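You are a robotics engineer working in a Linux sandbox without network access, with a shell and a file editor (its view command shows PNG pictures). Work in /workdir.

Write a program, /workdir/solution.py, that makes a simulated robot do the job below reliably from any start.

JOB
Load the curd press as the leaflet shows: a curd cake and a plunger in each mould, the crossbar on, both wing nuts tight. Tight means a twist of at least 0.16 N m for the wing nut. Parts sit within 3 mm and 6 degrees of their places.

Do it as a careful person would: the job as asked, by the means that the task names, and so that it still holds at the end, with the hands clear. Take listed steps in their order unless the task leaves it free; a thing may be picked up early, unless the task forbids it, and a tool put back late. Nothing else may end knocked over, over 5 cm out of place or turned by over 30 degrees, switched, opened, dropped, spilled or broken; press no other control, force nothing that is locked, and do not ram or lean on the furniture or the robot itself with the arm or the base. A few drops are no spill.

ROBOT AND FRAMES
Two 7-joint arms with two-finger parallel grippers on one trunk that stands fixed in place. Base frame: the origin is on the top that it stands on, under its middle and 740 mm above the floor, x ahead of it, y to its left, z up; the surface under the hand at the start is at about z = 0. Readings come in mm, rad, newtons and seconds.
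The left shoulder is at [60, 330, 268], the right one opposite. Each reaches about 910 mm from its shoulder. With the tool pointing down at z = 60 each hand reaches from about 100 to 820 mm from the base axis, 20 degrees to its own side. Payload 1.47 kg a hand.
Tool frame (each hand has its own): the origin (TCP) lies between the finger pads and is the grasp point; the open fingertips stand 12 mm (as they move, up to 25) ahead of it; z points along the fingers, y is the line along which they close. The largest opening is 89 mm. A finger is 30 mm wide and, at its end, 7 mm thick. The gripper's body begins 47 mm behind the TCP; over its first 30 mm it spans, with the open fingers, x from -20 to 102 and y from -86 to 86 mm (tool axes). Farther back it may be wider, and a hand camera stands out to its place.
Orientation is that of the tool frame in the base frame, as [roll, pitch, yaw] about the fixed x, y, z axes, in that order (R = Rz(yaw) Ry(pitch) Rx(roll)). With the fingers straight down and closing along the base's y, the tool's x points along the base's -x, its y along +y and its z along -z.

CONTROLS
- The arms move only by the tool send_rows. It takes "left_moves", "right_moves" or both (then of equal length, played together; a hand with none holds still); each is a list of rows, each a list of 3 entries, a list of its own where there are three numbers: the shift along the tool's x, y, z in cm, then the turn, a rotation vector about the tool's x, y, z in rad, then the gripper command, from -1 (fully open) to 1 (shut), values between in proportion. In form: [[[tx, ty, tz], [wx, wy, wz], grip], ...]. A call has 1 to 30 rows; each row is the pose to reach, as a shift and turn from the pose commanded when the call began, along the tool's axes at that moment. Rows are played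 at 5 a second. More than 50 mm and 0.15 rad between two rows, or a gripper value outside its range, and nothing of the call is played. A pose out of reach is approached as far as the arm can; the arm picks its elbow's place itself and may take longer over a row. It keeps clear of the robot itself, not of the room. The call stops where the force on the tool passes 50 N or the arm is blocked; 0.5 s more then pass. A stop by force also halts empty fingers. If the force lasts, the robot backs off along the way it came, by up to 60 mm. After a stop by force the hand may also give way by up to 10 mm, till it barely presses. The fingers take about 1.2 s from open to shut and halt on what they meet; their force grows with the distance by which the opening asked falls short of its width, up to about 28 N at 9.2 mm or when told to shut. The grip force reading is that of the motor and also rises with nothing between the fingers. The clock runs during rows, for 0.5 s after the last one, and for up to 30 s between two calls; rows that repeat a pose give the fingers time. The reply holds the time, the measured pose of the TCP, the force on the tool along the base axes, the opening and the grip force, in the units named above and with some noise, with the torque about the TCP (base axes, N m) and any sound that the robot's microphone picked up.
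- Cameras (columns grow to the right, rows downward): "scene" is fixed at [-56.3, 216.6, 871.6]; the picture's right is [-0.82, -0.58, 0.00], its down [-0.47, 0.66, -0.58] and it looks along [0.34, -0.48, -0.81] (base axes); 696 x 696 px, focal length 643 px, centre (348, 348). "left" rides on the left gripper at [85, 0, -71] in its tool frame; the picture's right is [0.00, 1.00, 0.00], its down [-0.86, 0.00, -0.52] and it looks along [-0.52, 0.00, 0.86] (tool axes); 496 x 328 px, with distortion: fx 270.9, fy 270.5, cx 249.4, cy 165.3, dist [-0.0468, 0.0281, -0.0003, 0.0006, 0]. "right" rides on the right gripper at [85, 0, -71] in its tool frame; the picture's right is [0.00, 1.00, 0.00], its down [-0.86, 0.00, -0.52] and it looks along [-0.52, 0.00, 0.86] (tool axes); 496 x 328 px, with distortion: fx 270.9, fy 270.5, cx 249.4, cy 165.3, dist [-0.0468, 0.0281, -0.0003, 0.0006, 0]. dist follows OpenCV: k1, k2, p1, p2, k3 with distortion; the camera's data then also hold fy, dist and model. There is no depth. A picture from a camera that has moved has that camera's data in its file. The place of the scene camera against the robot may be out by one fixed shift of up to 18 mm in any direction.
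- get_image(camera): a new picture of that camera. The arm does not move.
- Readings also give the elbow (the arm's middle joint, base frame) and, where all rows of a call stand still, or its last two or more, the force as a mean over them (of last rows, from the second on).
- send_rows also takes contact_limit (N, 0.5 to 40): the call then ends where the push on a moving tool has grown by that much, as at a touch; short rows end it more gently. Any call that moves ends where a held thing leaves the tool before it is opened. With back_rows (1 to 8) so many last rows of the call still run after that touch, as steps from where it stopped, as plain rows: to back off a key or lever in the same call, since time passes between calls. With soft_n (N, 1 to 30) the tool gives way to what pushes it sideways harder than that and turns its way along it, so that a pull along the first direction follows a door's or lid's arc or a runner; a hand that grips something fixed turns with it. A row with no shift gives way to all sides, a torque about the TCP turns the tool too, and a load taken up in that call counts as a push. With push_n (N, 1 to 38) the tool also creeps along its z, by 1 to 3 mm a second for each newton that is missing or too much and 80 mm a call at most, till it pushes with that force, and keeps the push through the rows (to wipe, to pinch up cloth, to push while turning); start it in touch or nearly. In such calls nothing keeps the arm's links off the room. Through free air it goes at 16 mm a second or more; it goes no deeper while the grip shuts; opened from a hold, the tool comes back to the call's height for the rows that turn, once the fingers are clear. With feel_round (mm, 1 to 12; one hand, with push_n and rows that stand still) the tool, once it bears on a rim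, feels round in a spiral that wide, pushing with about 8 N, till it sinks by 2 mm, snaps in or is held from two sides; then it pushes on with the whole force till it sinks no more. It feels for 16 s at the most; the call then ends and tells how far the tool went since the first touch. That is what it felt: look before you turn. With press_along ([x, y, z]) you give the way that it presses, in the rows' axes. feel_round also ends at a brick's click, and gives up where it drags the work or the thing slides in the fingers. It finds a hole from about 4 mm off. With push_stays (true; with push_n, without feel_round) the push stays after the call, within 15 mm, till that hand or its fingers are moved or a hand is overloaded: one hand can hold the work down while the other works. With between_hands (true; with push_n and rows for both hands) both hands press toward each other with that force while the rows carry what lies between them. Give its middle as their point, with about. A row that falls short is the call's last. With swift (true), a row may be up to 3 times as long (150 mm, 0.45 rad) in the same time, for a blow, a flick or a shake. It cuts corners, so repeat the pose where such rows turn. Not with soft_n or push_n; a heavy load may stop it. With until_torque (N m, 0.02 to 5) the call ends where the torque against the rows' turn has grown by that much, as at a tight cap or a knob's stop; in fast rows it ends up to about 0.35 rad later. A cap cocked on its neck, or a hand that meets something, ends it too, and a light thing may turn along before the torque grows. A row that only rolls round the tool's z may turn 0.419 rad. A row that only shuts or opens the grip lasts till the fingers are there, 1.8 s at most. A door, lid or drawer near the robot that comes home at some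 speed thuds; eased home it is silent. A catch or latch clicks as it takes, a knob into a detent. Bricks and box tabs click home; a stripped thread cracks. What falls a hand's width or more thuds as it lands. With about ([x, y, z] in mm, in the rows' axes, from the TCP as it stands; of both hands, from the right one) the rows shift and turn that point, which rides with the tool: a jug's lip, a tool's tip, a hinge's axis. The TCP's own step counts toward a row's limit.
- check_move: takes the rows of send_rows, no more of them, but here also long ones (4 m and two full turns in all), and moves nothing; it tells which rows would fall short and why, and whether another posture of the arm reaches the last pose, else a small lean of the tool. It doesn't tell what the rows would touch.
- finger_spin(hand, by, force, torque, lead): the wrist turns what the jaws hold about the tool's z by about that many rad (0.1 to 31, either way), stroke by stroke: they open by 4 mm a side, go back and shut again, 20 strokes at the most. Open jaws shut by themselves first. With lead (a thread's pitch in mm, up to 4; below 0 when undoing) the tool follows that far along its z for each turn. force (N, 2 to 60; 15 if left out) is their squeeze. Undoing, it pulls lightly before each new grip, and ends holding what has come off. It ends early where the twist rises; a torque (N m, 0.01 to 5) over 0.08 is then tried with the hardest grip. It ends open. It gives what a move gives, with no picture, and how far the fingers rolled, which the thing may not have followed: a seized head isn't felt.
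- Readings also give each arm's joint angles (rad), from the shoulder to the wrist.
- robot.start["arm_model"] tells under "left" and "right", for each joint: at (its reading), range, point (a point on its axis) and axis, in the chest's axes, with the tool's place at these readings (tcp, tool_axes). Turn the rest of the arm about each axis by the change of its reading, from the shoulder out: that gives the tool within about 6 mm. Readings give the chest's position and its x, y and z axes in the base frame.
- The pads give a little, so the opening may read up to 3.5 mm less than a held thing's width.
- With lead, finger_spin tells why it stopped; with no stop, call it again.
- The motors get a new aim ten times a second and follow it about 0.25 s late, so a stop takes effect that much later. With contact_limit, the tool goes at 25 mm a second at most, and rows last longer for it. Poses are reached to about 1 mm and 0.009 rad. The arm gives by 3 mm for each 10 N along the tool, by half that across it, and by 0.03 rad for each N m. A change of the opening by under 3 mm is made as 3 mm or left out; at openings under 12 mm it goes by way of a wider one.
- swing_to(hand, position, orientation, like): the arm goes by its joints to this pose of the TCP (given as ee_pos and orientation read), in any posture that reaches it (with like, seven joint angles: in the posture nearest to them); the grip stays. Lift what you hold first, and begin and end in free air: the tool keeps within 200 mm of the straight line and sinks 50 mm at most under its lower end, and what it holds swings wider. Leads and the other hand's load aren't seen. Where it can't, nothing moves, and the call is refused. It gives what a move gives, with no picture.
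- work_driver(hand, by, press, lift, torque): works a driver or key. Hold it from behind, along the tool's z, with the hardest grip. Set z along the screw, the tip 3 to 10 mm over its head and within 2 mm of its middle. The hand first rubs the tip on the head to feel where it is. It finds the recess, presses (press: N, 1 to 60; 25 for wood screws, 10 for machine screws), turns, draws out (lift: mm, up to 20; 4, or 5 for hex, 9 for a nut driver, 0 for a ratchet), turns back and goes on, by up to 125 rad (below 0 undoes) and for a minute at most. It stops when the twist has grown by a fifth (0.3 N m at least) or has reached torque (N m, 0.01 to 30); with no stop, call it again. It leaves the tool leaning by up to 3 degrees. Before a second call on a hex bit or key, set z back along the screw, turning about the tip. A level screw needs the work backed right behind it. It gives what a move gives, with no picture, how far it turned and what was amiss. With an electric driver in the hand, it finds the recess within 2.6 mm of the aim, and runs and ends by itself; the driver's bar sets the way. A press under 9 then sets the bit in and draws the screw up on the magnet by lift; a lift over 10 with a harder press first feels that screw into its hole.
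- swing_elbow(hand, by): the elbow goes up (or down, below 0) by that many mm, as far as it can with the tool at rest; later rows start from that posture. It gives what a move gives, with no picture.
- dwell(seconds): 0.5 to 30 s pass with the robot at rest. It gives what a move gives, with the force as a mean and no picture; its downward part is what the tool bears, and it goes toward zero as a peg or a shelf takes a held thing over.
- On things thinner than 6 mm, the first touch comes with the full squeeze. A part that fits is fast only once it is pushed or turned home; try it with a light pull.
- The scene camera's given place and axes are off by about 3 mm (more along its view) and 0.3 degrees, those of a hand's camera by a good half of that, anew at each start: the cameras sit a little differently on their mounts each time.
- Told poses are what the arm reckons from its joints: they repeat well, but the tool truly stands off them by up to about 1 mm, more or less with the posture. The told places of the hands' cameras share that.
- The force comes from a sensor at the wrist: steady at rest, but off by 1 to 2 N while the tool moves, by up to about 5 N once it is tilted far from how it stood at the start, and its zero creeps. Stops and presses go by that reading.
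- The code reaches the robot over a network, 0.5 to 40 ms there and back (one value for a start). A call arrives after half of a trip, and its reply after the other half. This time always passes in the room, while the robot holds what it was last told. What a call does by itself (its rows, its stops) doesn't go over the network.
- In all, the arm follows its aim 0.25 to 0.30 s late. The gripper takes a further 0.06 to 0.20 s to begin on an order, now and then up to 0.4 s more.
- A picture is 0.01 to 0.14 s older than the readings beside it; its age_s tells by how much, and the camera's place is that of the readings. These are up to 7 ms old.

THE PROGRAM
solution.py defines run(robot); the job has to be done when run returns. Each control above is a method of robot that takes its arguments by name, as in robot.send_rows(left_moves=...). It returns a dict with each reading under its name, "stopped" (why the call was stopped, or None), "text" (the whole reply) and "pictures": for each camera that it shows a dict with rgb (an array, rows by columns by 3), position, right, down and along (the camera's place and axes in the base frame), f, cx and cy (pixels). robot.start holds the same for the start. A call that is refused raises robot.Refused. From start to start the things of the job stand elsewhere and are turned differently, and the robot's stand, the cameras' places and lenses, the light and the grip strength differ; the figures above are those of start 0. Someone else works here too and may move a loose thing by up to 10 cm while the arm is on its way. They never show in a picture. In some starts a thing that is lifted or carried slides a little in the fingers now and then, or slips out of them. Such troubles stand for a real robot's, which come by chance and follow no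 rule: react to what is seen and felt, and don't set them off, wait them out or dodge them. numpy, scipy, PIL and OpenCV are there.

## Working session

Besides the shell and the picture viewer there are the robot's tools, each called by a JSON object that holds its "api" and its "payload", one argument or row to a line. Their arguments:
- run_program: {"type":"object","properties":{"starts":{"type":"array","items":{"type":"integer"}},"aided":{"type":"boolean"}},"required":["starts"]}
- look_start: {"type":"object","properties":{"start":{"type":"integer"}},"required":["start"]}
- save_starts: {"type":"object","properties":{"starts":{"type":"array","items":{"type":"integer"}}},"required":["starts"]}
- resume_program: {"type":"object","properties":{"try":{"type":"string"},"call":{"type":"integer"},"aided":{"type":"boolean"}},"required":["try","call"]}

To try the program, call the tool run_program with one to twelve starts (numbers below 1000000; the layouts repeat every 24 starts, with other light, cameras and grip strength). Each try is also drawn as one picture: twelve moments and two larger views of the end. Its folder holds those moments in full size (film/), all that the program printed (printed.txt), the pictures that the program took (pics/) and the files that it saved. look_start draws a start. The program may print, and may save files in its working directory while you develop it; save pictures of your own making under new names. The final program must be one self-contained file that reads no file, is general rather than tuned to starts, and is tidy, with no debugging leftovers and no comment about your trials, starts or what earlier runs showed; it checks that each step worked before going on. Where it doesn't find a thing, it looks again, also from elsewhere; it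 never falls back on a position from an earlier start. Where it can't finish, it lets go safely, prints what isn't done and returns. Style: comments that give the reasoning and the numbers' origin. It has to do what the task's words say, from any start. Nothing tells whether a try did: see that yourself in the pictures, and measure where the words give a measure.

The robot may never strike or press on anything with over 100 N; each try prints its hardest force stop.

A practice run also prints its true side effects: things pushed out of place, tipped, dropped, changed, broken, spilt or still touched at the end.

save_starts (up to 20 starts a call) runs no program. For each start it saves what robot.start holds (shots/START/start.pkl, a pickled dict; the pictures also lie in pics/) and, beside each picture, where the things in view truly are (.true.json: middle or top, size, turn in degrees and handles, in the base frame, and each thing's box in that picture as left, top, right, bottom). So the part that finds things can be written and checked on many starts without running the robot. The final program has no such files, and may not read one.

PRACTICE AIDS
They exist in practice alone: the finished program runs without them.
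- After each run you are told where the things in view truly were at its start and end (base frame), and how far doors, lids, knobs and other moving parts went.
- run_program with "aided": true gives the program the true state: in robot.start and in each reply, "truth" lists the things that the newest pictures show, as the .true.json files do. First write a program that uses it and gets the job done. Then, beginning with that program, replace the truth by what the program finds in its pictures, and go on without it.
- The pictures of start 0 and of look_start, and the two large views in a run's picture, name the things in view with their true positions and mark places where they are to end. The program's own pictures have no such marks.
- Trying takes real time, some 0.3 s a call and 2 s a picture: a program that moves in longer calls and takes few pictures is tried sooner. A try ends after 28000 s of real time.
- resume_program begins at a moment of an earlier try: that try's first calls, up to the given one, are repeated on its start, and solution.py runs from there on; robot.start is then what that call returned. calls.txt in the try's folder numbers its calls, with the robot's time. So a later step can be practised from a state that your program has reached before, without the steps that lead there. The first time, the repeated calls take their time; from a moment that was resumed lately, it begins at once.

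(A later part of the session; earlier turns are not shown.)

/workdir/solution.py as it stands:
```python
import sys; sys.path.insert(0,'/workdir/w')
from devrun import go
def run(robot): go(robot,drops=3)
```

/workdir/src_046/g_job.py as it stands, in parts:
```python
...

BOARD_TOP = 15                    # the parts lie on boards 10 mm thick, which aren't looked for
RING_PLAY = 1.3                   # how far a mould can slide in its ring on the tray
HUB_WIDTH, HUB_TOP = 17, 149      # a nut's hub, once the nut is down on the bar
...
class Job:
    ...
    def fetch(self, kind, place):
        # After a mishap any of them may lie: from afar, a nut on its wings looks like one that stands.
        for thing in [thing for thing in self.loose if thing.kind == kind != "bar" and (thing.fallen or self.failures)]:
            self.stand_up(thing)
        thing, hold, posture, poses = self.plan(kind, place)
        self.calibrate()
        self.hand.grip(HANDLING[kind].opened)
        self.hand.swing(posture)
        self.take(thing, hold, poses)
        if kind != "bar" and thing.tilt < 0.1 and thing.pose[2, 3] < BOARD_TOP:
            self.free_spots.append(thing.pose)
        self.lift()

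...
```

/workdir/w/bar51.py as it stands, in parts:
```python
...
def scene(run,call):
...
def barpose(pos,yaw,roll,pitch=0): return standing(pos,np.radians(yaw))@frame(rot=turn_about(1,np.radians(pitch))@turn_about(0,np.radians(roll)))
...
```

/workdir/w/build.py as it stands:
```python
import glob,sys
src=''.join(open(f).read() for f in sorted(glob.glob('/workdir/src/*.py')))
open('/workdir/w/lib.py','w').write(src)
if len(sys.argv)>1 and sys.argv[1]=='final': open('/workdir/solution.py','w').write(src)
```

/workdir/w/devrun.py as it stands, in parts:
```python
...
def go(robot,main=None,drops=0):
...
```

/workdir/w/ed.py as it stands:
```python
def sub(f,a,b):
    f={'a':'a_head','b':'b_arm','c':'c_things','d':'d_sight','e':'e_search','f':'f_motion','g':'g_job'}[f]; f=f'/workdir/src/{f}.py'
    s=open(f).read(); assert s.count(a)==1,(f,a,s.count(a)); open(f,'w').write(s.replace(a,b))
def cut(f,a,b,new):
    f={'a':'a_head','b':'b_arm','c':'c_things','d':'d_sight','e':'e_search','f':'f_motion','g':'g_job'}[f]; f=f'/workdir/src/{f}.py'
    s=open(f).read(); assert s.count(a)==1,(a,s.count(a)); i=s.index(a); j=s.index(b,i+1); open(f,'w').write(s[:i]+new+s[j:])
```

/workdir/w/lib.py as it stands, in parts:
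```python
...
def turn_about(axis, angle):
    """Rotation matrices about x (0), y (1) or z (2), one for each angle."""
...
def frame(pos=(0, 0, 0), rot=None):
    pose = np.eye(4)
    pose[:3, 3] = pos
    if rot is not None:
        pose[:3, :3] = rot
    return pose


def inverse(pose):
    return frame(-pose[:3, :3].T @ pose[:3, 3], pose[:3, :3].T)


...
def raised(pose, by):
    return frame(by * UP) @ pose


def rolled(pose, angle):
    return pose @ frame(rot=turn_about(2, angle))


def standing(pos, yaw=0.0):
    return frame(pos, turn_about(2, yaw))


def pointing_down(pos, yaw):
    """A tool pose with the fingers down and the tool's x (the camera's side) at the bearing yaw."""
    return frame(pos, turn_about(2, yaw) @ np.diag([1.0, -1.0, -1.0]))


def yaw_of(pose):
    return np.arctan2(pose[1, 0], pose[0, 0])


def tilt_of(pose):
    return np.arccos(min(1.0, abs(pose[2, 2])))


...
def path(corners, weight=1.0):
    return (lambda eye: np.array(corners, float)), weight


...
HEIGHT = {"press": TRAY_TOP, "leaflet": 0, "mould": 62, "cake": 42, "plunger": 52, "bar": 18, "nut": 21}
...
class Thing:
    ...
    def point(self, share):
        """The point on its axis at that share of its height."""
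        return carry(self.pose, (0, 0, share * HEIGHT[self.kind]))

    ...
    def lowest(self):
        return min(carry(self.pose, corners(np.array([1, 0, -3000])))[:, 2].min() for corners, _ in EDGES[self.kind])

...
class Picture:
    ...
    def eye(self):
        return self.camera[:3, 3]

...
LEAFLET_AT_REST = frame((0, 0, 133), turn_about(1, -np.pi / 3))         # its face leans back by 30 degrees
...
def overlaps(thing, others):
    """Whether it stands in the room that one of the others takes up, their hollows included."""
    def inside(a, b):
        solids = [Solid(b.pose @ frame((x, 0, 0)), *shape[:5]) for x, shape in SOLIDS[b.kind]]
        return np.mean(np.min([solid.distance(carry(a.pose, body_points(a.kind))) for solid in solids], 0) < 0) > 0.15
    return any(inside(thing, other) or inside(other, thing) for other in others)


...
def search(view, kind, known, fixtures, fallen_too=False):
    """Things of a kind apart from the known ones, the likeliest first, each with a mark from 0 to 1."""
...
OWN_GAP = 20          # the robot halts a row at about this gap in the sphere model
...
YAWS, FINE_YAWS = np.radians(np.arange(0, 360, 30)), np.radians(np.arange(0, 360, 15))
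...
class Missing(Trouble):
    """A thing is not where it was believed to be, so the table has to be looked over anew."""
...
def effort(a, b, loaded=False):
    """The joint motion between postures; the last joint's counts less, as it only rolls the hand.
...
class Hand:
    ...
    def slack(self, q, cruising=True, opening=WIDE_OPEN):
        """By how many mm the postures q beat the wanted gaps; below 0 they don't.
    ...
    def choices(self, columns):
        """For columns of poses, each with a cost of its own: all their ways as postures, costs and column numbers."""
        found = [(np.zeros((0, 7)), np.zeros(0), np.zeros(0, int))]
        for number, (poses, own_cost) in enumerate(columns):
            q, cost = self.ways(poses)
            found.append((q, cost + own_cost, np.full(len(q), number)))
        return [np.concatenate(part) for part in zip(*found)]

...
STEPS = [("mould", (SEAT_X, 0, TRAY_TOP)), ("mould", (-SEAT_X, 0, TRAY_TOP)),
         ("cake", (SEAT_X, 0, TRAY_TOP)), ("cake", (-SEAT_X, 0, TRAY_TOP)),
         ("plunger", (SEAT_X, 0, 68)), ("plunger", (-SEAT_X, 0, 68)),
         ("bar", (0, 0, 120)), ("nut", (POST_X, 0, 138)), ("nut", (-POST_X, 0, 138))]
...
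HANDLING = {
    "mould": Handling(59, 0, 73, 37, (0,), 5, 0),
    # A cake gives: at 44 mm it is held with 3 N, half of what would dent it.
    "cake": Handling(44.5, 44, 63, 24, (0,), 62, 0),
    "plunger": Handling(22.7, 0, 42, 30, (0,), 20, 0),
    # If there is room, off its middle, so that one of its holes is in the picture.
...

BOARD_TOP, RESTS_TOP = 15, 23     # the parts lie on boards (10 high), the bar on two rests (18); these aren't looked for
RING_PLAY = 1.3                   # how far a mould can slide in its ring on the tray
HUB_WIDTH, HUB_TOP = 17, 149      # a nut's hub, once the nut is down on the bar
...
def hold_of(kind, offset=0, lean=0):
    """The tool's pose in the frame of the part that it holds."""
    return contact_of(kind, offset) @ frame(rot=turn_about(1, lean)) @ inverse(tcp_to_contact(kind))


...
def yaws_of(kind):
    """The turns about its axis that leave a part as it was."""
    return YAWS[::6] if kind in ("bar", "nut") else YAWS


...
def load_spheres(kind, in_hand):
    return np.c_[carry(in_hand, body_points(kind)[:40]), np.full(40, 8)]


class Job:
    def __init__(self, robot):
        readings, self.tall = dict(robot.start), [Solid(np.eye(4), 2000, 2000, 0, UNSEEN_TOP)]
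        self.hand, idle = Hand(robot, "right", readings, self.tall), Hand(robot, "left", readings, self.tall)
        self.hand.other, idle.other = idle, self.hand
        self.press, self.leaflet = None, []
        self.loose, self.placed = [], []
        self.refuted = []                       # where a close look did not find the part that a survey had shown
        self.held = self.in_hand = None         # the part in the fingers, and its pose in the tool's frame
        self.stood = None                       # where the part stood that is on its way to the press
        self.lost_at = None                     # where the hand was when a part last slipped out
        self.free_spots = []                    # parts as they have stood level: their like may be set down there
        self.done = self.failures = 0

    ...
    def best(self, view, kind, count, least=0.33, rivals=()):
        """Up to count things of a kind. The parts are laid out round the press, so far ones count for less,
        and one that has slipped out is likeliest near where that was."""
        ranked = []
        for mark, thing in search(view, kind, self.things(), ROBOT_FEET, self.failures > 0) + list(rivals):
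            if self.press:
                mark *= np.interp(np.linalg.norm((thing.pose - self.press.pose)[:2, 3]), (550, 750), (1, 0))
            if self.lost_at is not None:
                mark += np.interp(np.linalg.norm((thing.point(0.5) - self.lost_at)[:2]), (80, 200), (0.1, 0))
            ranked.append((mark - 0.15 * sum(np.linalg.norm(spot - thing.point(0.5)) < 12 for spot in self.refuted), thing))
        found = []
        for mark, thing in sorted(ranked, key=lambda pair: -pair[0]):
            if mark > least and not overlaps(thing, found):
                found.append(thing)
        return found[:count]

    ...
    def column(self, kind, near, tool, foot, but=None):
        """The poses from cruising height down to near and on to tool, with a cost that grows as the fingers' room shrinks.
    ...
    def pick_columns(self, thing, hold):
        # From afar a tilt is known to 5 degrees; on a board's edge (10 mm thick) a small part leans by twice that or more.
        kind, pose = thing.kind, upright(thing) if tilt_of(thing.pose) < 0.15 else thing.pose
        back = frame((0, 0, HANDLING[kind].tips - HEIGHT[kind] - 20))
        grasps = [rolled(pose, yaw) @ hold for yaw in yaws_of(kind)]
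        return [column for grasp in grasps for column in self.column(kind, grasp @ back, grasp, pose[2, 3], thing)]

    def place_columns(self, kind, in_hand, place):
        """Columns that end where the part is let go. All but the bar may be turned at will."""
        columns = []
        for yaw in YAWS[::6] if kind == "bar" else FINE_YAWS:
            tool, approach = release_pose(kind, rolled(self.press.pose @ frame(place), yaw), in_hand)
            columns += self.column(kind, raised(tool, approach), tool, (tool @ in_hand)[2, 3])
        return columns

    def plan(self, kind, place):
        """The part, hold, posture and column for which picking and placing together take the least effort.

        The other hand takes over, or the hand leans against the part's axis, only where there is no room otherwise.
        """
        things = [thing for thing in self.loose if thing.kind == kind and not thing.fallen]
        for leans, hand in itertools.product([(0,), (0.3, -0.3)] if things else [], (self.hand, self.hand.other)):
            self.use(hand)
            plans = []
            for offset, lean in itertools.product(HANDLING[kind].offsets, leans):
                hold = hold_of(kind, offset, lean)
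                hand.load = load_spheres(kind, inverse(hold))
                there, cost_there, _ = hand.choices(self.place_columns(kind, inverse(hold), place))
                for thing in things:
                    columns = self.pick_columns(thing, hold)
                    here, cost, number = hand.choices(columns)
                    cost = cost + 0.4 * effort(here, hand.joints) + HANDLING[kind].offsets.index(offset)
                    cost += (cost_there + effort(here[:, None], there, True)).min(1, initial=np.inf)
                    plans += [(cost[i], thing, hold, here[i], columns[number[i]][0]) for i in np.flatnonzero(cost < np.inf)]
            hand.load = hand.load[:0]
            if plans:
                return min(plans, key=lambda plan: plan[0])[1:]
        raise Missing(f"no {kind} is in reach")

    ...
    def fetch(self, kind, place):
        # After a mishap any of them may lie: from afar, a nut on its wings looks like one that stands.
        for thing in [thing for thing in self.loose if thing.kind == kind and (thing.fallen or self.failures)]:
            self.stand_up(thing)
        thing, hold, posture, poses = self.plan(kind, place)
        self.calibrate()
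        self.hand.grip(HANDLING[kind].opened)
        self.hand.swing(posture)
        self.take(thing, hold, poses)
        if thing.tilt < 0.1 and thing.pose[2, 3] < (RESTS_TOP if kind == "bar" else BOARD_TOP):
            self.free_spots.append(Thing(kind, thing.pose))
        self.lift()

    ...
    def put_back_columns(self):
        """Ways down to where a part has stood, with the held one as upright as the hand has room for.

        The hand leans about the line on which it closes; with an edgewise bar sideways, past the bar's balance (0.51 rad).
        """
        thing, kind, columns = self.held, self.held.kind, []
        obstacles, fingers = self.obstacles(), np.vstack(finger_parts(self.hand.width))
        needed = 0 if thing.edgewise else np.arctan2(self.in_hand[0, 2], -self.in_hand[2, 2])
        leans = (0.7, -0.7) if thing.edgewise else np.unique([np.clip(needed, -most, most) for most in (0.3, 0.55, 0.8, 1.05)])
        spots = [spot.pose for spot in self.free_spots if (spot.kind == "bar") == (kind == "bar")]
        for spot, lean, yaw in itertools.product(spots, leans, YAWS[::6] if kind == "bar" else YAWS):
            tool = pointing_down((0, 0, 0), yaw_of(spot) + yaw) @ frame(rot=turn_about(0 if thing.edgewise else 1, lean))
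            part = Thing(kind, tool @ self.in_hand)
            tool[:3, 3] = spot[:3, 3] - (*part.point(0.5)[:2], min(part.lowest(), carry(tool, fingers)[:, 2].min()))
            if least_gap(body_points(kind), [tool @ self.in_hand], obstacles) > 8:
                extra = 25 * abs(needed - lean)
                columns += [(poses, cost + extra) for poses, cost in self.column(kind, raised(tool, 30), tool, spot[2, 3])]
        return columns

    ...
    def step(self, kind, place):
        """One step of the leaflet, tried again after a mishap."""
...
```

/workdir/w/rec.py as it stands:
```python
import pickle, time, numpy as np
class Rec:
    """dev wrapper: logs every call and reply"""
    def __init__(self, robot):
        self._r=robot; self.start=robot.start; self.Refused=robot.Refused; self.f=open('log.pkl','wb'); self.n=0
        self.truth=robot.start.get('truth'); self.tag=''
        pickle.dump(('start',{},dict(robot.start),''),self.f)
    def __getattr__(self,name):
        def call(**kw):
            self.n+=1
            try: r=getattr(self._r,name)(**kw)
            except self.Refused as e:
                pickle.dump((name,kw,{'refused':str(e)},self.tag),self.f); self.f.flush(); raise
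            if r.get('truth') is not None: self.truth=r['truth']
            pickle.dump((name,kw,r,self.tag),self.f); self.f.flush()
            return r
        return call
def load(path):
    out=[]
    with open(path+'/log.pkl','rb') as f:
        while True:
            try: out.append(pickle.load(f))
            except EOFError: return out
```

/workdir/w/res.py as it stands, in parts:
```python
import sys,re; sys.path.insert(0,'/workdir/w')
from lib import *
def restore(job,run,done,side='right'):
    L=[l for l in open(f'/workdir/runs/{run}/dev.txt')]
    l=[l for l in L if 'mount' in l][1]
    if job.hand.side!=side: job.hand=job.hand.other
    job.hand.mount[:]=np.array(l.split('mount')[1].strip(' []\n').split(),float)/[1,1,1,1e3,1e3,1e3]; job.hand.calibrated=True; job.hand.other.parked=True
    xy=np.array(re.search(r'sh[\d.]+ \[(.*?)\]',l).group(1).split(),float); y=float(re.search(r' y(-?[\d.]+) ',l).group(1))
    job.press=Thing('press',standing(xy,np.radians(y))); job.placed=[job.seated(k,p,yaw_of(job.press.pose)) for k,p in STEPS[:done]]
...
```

```bash
cd /workdir; cat > /tmp/e.py <<'E'
from ed import *
sub('g','''        self.free_spots = []                    # parts as they have stood level: their like may be set down there''',
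'''        self.free_spots = []                    # where small parts have stood level, and so a part may be set down''')
sub('g','''        if thing.tilt < 0.1 and thing.pose[2, 3] < (RESTS_TOP if kind == "bar" else BOARD_TOP):
            self.free_spots.append(Thing(kind, thing.pose))
''','''        if kind != "bar" and thing.tilt < 0.1 and thing.pose[2, 3] < BOARD_TOP:
            self.free_spots.append(thing.pose[:3, 3])
''')
sub('g','''BOARD_TOP, RESTS_TOP = 15, 23     # the parts lie on boards (10 high), the bar on two rests (18); these aren't looked for
''','''BOARD_TOP = 15                    # the parts lie on boards 10 mm thick, which aren't looked for
''')
sub('g','''        spots = [spot.pose for spot in self.free_spots if (spot.kind == "bar") == (kind == "bar")]
        for spot, lean, yaw in itertools.product(spots, leans, YAWS[::6] if kind == "bar" else YAWS):
            tool = pointing_down((0, 0, 0), yaw_of(spot) + yaw) @ frame(rot=turn_about(0 if thing.edgewise else 1, lean))
            part = Thing(kind, tool @ self.in_hand)
            tool[:3, 3] = spot[:3, 3] - (*part''','''        for spot, lean, yaw in itertools.product(self.free_spots, leans, YAWS):
            tool = pointing_down((0, 0, 0), yaw) @ frame(rot=turn_about(0 if thing.edgewise else 1, lean))
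            part = Thing(kind, tool @ self.in_hand)
            tool[:3, 3] = spot - (*part''')
sub('g','''raised(tool, 30), tool, spot[2, 3])]''','''raised(tool, 30), tool, spot[2])]''')
sub('g','''        back = frame((0, 0, HANDLING[kind].tips - HEIGHT[kind] - 20))
        grasps = [rolled(pose, yaw) @ hold for yaw in yaws_of(kind)]
        return [column for grasp in grasps for column in self.column(kind, grasp @ back, grasp, pose[2, 3], thing)]
''','''        back, foot = frame((0, 0, HANDLING[kind].tips - HEIGHT[kind] - 20)), min(pose[2, 3], Thing(kind, pose).lowest())
        grasps = [rolled(pose, yaw) @ hold for yaw in yaws_of(kind)]
        return [column for grasp in grasps for column in self.column(kind, grasp @ back, grasp, foot, thing)]
''')
cut('g','            plans = []\n','            if plans:','''            plans = []
            for offset, lean in itertools.product(HANDLING[kind].offsets, leans):
                hold = hold_of(kind, offset, lean)
                all_columns = [self.pick_columns(thing, hold) for thing in things]
                picks = [hand.choices(columns) for columns in all_columns]
                hand.load = load_spheres(kind, inverse(hold))
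                there, cost_there, _ = hand.choices(self.place_columns(kind, inverse(hold), place))
                for thing, columns, (here, cost, number) in zip(things, all_columns, picks):
                    tight = np.maximum(0, -hand.slack(here))      # a part that fell by the robot lacks some of the wanted gap
                    cost = cost + np.where(tight < OWN_GAP, tight, np.inf) + HANDLING[kind].offsets.index(offset)
                    cost += 0.4 * effort(here, hand.joints) + (cost_there + effort(here[:, None], there, True)).min(1, initial=np.inf)
                    plans += [(cost[i], thing, hold, here[i], columns[number[i]][0]) for i in np.flatnonzero(cost < np.inf)]
                hand.load = hand.load[:0]
''')
sub('g','''            if mark > least and not overlaps(thing, found):
''','''            twice = any(np.linalg.norm((thing.point(0.5) - other.point(0.5))[:2]) < 15 for other in found)
            if mark > least and not twice and not overlaps(thing, found):
''')
E
cd w; PYTHONPATH=. python3 /tmp/e.py; cd ..; python3 w/build.py; cd w; cat > b2.py <<'E'
from bar51 import *
import time
for run,call,pose in (('051_start3',460,barpose((169,389,10),-13,0)),('051_start19',810,barpose((157,30,20),59,-22,-5)),('051_start45',850,barpose((177,47,20),46,-12,-5))):
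    job=scene(run,call); bar=Thing('bar',pose); job.loose.append(bar); t=time.time()
    try:
        th,hold,q,poses=job.plan(*STEPS[6]); h=job.hand; h.load=load_spheres('bar',inverse(hold)); print(run,h.side,hold[:3,3],tilt_of(hold),h.slack(q[None]),time.time()-t)
    except Trouble as e: print(run,e)
E
python3 b2.py
```

```text
051_start3 left [90.    0.   26.25] 0.0 [-3.59] 1.9964268207550049
051_start19 right [-70.     0.    26.25] 0.0 [15.46] 1.1003179550170898
051_start45 right [-30.     0.    26.25] 0.0 [11.17] 1.174828290939331
```

```bash
cd /workdir; cat > w/res2.py <<'E'
import sys,re,ast; sys.path.insert(0,'/workdir/w')
from devrun import *
from res import restore
def resume(run,done,upto,steps):
    def main(job):
        L=[l for l in open(f'/workdir/runs/{run}/dev.txt') if int(l[1:].split()[0])<=upto]
        side=[l for l in L if ' plan (' in l][-1].split(')) ')[1].split()[0]
        restore(job,run,done,side); job.done=done
        ms=[l for l in L if 'calibrate press' in l]
        if len(ms)>2: job.hand.calibrated=False; job.hand.mount[:]=0
        lf=[s for s in ast.literal_eval([l for l in L if ' survey [' in l][0].split('survey ')[1]) if s[0]=='leaflet'][0][1]
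        job.leaflet=[Thing('leaflet',standing((lf[0],lf[1],0),0)@LEAFLET_AT_REST)]
        job.free_spots=[p for p in (np.array(re.search(r'\[([^\]]*)\] hold',l).group(1).split(),float) for l in L if ' plan (' in l and "'bar'" not in l) if p[2]<15]
        f=Job.fetch
        def fetch(self,*a):
            Job.fetch=f; self.stood=np.eye(4); raise Missing('lost')
        Job.fetch=fetch
        for k in range(steps):
            ok=job.step(*STEPS[job.done]); print(ok); job.done+=1
            if not ok: break
    return main
E
cat > solution.py <<'E'
import sys; sys.path.insert(0,'/workdir/w')
from res2 import *
def run(robot):
    x=robot.start['left_ee_pos']; r=robot.start['right_ee_pos']
    if abs(x[1]-481.8)<5: go(robot,resume('051_start3',6,402,2))
    elif abs(r[1]-65.5)<3: go(robot,resume('051_start19',6,701,1))
    else: go(robot,resume('051_start26',6,555,1))
E
```

```text
(no output)
```

{"api": "resume_program", "payload": {
  "try": "051_start26",
  "call": 555,
  "aided": true
}}

```text
start 26: the program ran to its end; ended at 1100 s after 206 calls; force stops 0; side effects: none; picture: runs/052_start26/film.png
truly, at the start (base frame, mm): curd press base middle [239.0, -255.0, 75.0], turned -77.0 degrees; slotted curd mould middle [218.0, -450.0, 41.0], turned 0.0 degrees; curd cake middle [362.0, 56.0, 21.0], turned -26.0 degrees; wooden plunger middle [218.0, -548.0, 36.0], turned 0.0 degrees; slotted curd mould middle [302.0, -468.0, 41.0], turned 124.0 degrees; curd cake middle [290.0, -7.0, 31.0], turned 94.0 degrees; wooden plunger middle [312.0, -548.0, 36.0], turned 0.0 degrees; press crossbar middle [154.0, 20.0, 27.0], turned -90.0 degrees; wing nut middle [257.0, 67.0, 21.0], turned 114.0 degrees; wing nut middle [224.0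, 4.0, 21.0], turned 13.0 degrees; curd press leaflet middle [502.0, -294.0, 133.0], turned -95.0 degrees; cream dairy board middle [230.0, 20.0, 9.0], turned 180.0 degrees
truly, at the end (base frame, mm): curd press base middle [239.0, -255.0, 75.0], turned -77.0 degrees; slotted curd mould middle [250.0, -297.0, 57.0], turned 11.0 degrees; curd cake middle [230.0, -213.0, 47.0], turned 111.0 degrees; wooden plunger middle [250.0, -296.0, 94.0], turned 91.0 degrees; slotted curd mould middle [230.0, -213.0, 57.0], turned -178.0 degrees; curd cake middle [248.0, -296.0, 47.0], turned 32.0 degrees; wooden plunger middle [229.0, -212.0, 94.0], turned 73.0 degrees; press crossbar middle [240.0, -255.0, 129.0], turned -77.0 degrees; wing nut middle [266.0, 55.0, 21.0], turned 68.0 degrees; wing nut middle [223.0, 5.0, 21.0], turned 3.0 degrees; curd press leaflet middle [502.0, -294.0, 133.0], turned -95.0 degrees; red painted board middle [265.0, -500.0, 5.0], turned 0.0 degrees; cream dairy board middle [230.0, 20.0, 9.0], turned 180.0 degrees
bar: lost
bar: no bar is in reach
bar: the fingers did not close on the bar
True
clock 1099.7 real 344
```

{"api": "resume_program", "payload": {
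  "try": "051_start19",
  "call": 701,
  "aided": true
}}

```text
start 19: the program ran to its end; ended at 1208 s after 109 calls; force stops 0; side effects: none; picture: runs/053_start19/film.png
truly, at the start (base frame, mm): curd press base middle [219.0, -209.0, 75.0], turned 176.0 degrees; slotted curd mould middle [179.0, -451.0, 41.0], turned 128.0 degrees; curd cake middle [321.0, -1.0, 31.0], turned -6.0 degrees; wooden plunger middle [217.0, -553.0, 36.0], turned 2.0 degrees; slotted curd mould middle [295.0, -439.0, 41.0], turned -159.0 degrees; curd cake middle [247.0, 24.0, 31.0], turned 166.0 degrees; wooden plunger middle [311.0, -551.0, 36.0], turned 2.0 degrees; press crossbar middle [146.0, 16.0, 27.0], turned -88.0 degrees; wing nut middle [203.0, 96.0, 21.0], turned -88.0 degrees; wing nut middle [274.0, 98.0, 21.0], turned -9.0 degrees; curd press leaflet middle [514.0, -252.0, 133.0], turned -99.0 degrees; cream dairy board middle [222.0, 19.0, 9.0], turned -178.0 degrees
truly, at the end (base frame, mm): curd press base middle [219.0, -209.0, 75.0], turned 176.0 degrees; slotted curd mould middle [177.0, -206.0, 57.0], turned -160.0 degrees; wooden plunger middle [264.0, -212.0, 94.0], turned 72.0 degrees; slotted curd mould middle [263.0, -212.0, 57.0], turned -104.0 degrees; wooden plunger middle [179.0, -206.0, 94.0], turned 57.0 degrees; press crossbar middle [219.0, -208.0, 129.0], turned 176.0 degrees; wing nut middle [203.0, 96.0, 21.0], turned -88.0 degrees; wing nut middle [274.0, 98.0, 21.0], turned -9.0 degrees; curd press leaflet middle [514.0, -252.0, 133.0], turned -99.0 degrees; cream dairy board middle [222.0, 19.0, 9.0], turned -178.0 degrees; red painted board middle [262.0, -504.0, 5.0], turned 2.0 degrees
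truly, parts that move: noodle machine crank turns from 0 (shut) to 360 (open) degrees: 0 at the start, 0 to 0 on the way, 0 at the end
bar: lost
True
clock 1208.5 real 182
```

{"api": "resume_program", "payload": {
  "try": "051_start3",
  "call": 402,
  "aided": true
}}

```text
start 3: the program ran to its end; ended at 1128 s after 333 calls; force stops 0; side effects: none; picture: runs/054_start3/film.png
truly, at the start (base frame, mm): curd press base middle [204.0, 158.0, 75.0], turned -25.0 degrees; slotted curd mould middle [213.0, -41.0, 41.0], turned -7.0 degrees; curd cake middle [277.0, 314.0, 31.0], turned -97.0 degrees; wooden plunger middle [225.0, -140.0, 36.0], turned -4.0 degrees; slotted curd mould middle [306.0, -51.0, 41.0], turned -7.0 degrees; curd cake middle [278.0, 427.0, 31.0], turned -55.0 degrees; wooden plunger middle [295.0, -149.0, 36.0], turned -7.0 degrees; press crossbar middle [157.0, 411.0, 27.0], turned -87.0 degrees; wing nut middle [213.0, 492.0, 21.0], turned -87.0 degrees; wing nut middle [219.0, 382.0, 21.0], turned -87.0 degrees; noodle machine crank middle [324.0, 944.0, 187.0], turned to 0.0 degrees (shut 0.0, open 360.0); noodle tray middle [310.0, 1000.0, 113.0], turned 0.0 degrees
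truly, at the end (base frame, mm): curd press base middle [204.0, 158.0, 75.0], turned -25.0 degrees; slotted curd mould middle [243.0, 139.0, 57.0], turned -1.0 degrees; curd cake middle [242.0, 138.0, 47.0], turned -112.0 degrees; wooden plunger middle [243.0, 139.0, 94.0], turned 1.0 degrees; slotted curd mould middle [164.0, 176.0, 57.0], turned -84.0 degrees; curd cake middle [164.0, 177.0, 47.0], turned -107.0 degrees; wooden plunger middle [164.0, 176.0, 94.0], turned -32.0 degrees; press crossbar middle [204.0, 158.0, 129.0], turned -25.0 degrees; wing nut middle [213.0, 492.0, 21.0], turned -87.0 degrees; wing nut middle [294.0, 116.0, 148.0], turned 115.0 degrees; curd press leaflet middle [503.0, 148.0, 133.0], turned -95.0 degrees; red painted board middle [254.0, -96.0, 5.0], turned -7.0 degrees; cream dairy board middle [233.0, 415.0, 9.0], turned -177.0 degrees
truly, parts that move: noodle machine crank turns from 0 (shut) to 360 (open) degrees: 0 at the start, 0 to 0 on the way, 0 at the end
bar: lost
True
True
clock 1127.5 real 719
```

```bash
cd /workdir; cp -r src src_054; awk 'length>124{print FILENAME":"FNR":"length": "$0}' src/*.py | sed 's/src\///' | cut -c1-175
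```

```text
c_things.py:58:126:         return core + unit(abs(bevel * view[:, 2:]) * out + bevel * abs((view * out).sum(1, keepdims=True)) * UP) * abs(bevel)
c_things.py:86:127:     "press": [block(125, 60, 0, 22), block(86, 51, 22, TRAY_TOP), rod(4, 22, POST_TOP, POST_X), rod(4, 22, POST_TOP, -POST_X)],
c_things.py:102:131:     "nut": [ring(4, 11.1, weight=2), ring(4.3, 0, weight=2), ring(8, 11.1), ring(9.5, 0), *flanks((9.3, 0), (7.8, 11), weight=0.5),
c_things.py:106:126: FALLEN_TILTS = {"mould": (0.65, 1.57), "cake": (0.65, 1.57), "plunger": (1.9, 2.13), "bar": (1.57,), "nut": (1.7, 2.15, 3.14)}
d_sight.py:10:128:         self.told = frame(data["position"], Rotation.from_matrix(np.c_[data["right"], data["down"], data["along"]]).as_matrix())
d_sight.py:80:127:         slope = np.stack([sum(sample(image, spots + k * way[:, None]) for k in (-1, 0, 1)) / 3 for image in picture.slope], -1)
f_motion.py:98:127:         rows = [[(step[:3, 3] / 10).tolist(), Rotation.from_matrix(step[:3, :3]).as_rotvec().tolist(), grip] for step in steps]
f_motion.py:115:125:             if "left the tool" not in stopped and (stopped or apart(self.aim, goal) < 1e-3 or apart(self.aim, poses[0]) < 1):
f_motion.py:150:125:         return self.play([rolled(self.aim, by) for by in np.linspace(0, angle, int(abs(angle) / stride) + 2)[1:]], **options)
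f_motion.py:211:125:         """The route cut into hops over which the tool bows out by 40 mm at most, so that swing_to takes them as they are."""
f_motion.py:253:126:         slack = np.min([self.slack(postures, False, opening) for postures in path] + [self.slack(path[-1], True, opening)], 0)
g_job.py:29:128: ASIDES = 1.2 * np.array([(0, 0), (0, 0), (1, 0), (-1, 0), (0, 1), (0, -1), (2, 0), (-2, 0), (1, 1), (-1, -1), (1, -1), (-1, 1)])
g_job.py:33:134:               *[Solid(frame((60, y, 0)), radius, radius, 0, top, True) for y in (330, -330) for radius, top in ((65, 15), (48, 160))]]
g_job.py:85:130:     return shift, shift, shift, *(tilt * (0.3 if kind == "bar" else 1),) * 2, {"bar": shift / 150, "nut": shift / 20}.get(kind, 0)
g_job.py:208:128:         spots = np.array([thing.pose[:2, 3] for thing in self.loose + [self.press]] + [self.hand.pose[:2, 3]] * bool(self.done))
g_job.py:279:126:                     tight = np.maximum(0, -hand.slack(here))      # a part that fell by the robot lacks some of the wanted gap
g_job.py:281:134:                     cost += 0.4 * effort(here, hand.joints) + (cost_there + effort(here[:, None], there, True)).min(1, initial=np.inf)
g_job.py:381:126:         if measure_likeliest(thing, [picture], guesses, solids_of(self.things(self.held)), tool @ tcp_to_contact(kind)) < 0.3:
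g_job.py:411:125:         tool, approach = release_pose(kind, rolled(goal, np.pi * round(yaw / np.pi) if kind == "bar" else yaw), self.in_hand)
g_job.py:477:128:         return np.hypot(*off[:2]) < (3 if thing.kind == "mould" else 7) and off[2] < 3.5 and tilt_of(thing.pose) < np.radians(6)
g_job.py:496:135:             hand.play([frame(turn_about(2, angle) @ (RING_PLAY, 0, 0)) @ middle for angle in np.arange(12) * np.pi / 5] + [middle] * 3)
g_job.py:524:127:                     rolls = hand.arm.follow(q, [low])[0][0] + np.linspace(-0.1, np.pi + 0.1, 18)[:, None, None] * hand.arm.roll
g_job.py:526:127:                     cost += 0.5 * effort(q, hand.joints) + np.maximum(0, 20 - slack) / 4 + 100 * tilt_of(low) + 2 * self.whim()
g_job.py:617:127:         leans = (0.7, -0.7) if thing.edgewise else np.unique([np.clip(needed, -most, most) for most in (0.3, 0.55, 0.8, 1.05)])
```

```bash
cd /workdir; ls; ls w | head -80; wc -l src/*.py; cat w/build.py
```

```text
pics
runs
shots
solution.py
src
src_033
src_036
src_041
src_042
src_046
src_054
start0
w
__pycache__
a.png
a1.png
a2.png
b2.py
bar16.py
bar18.py
bar51.py
brief.py
build.py
cakegrips.py
cal2.py
cal3.py
caps.py
colst.py
d1.txt
d2.txt
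det.py
dev.py
devrun.py
dims.py
drop_exp.py
drops.py
ed.py
fc.py
fp.py
fs.py
held.py
hist.py
inh.py
judge.py
k.py
kin0.py
lg.py
lib.py
ln.py
m0.png
m1.png
m2.png
m3.png
m3.py
margins.py
mem.py
mounts033.pkl
names.py
nr2.py
nutroom.py
o1.txt
o2.txt
old_motion.py
ov.py
ov2.py
ov3.py
pic.py
pres.py
raw.py
rec.py
rect.py
ref.py
refs.py
res.py
res2.py
sheet.py
slips.py
solution_046.py
sq.py
stub.py
stub_drop.py
swl.py
t1.py
t2.py
t3.py
t4.py
tight_exp.py
tr.py
u.py
vis.py
wing.py
wing2.py
   80 src/a_head.py
  153 src/b_arm.py
  203 src/c_things.py
  156 src/d_sight.py
  121 src/e_search.py
  280 src/f_motion.py
  775 src/g_job.py
 1768 total
import glob,sys
src=''.join(open(f).read() for f in sorted(glob.glob('/workdir/src/*.py')))
open('/workdir/w/lib.py','w').write(src)
if len(sys.argv)>1 and sys.argv[1]=='final': open('/workdir/solution.py','w').write(src)
```

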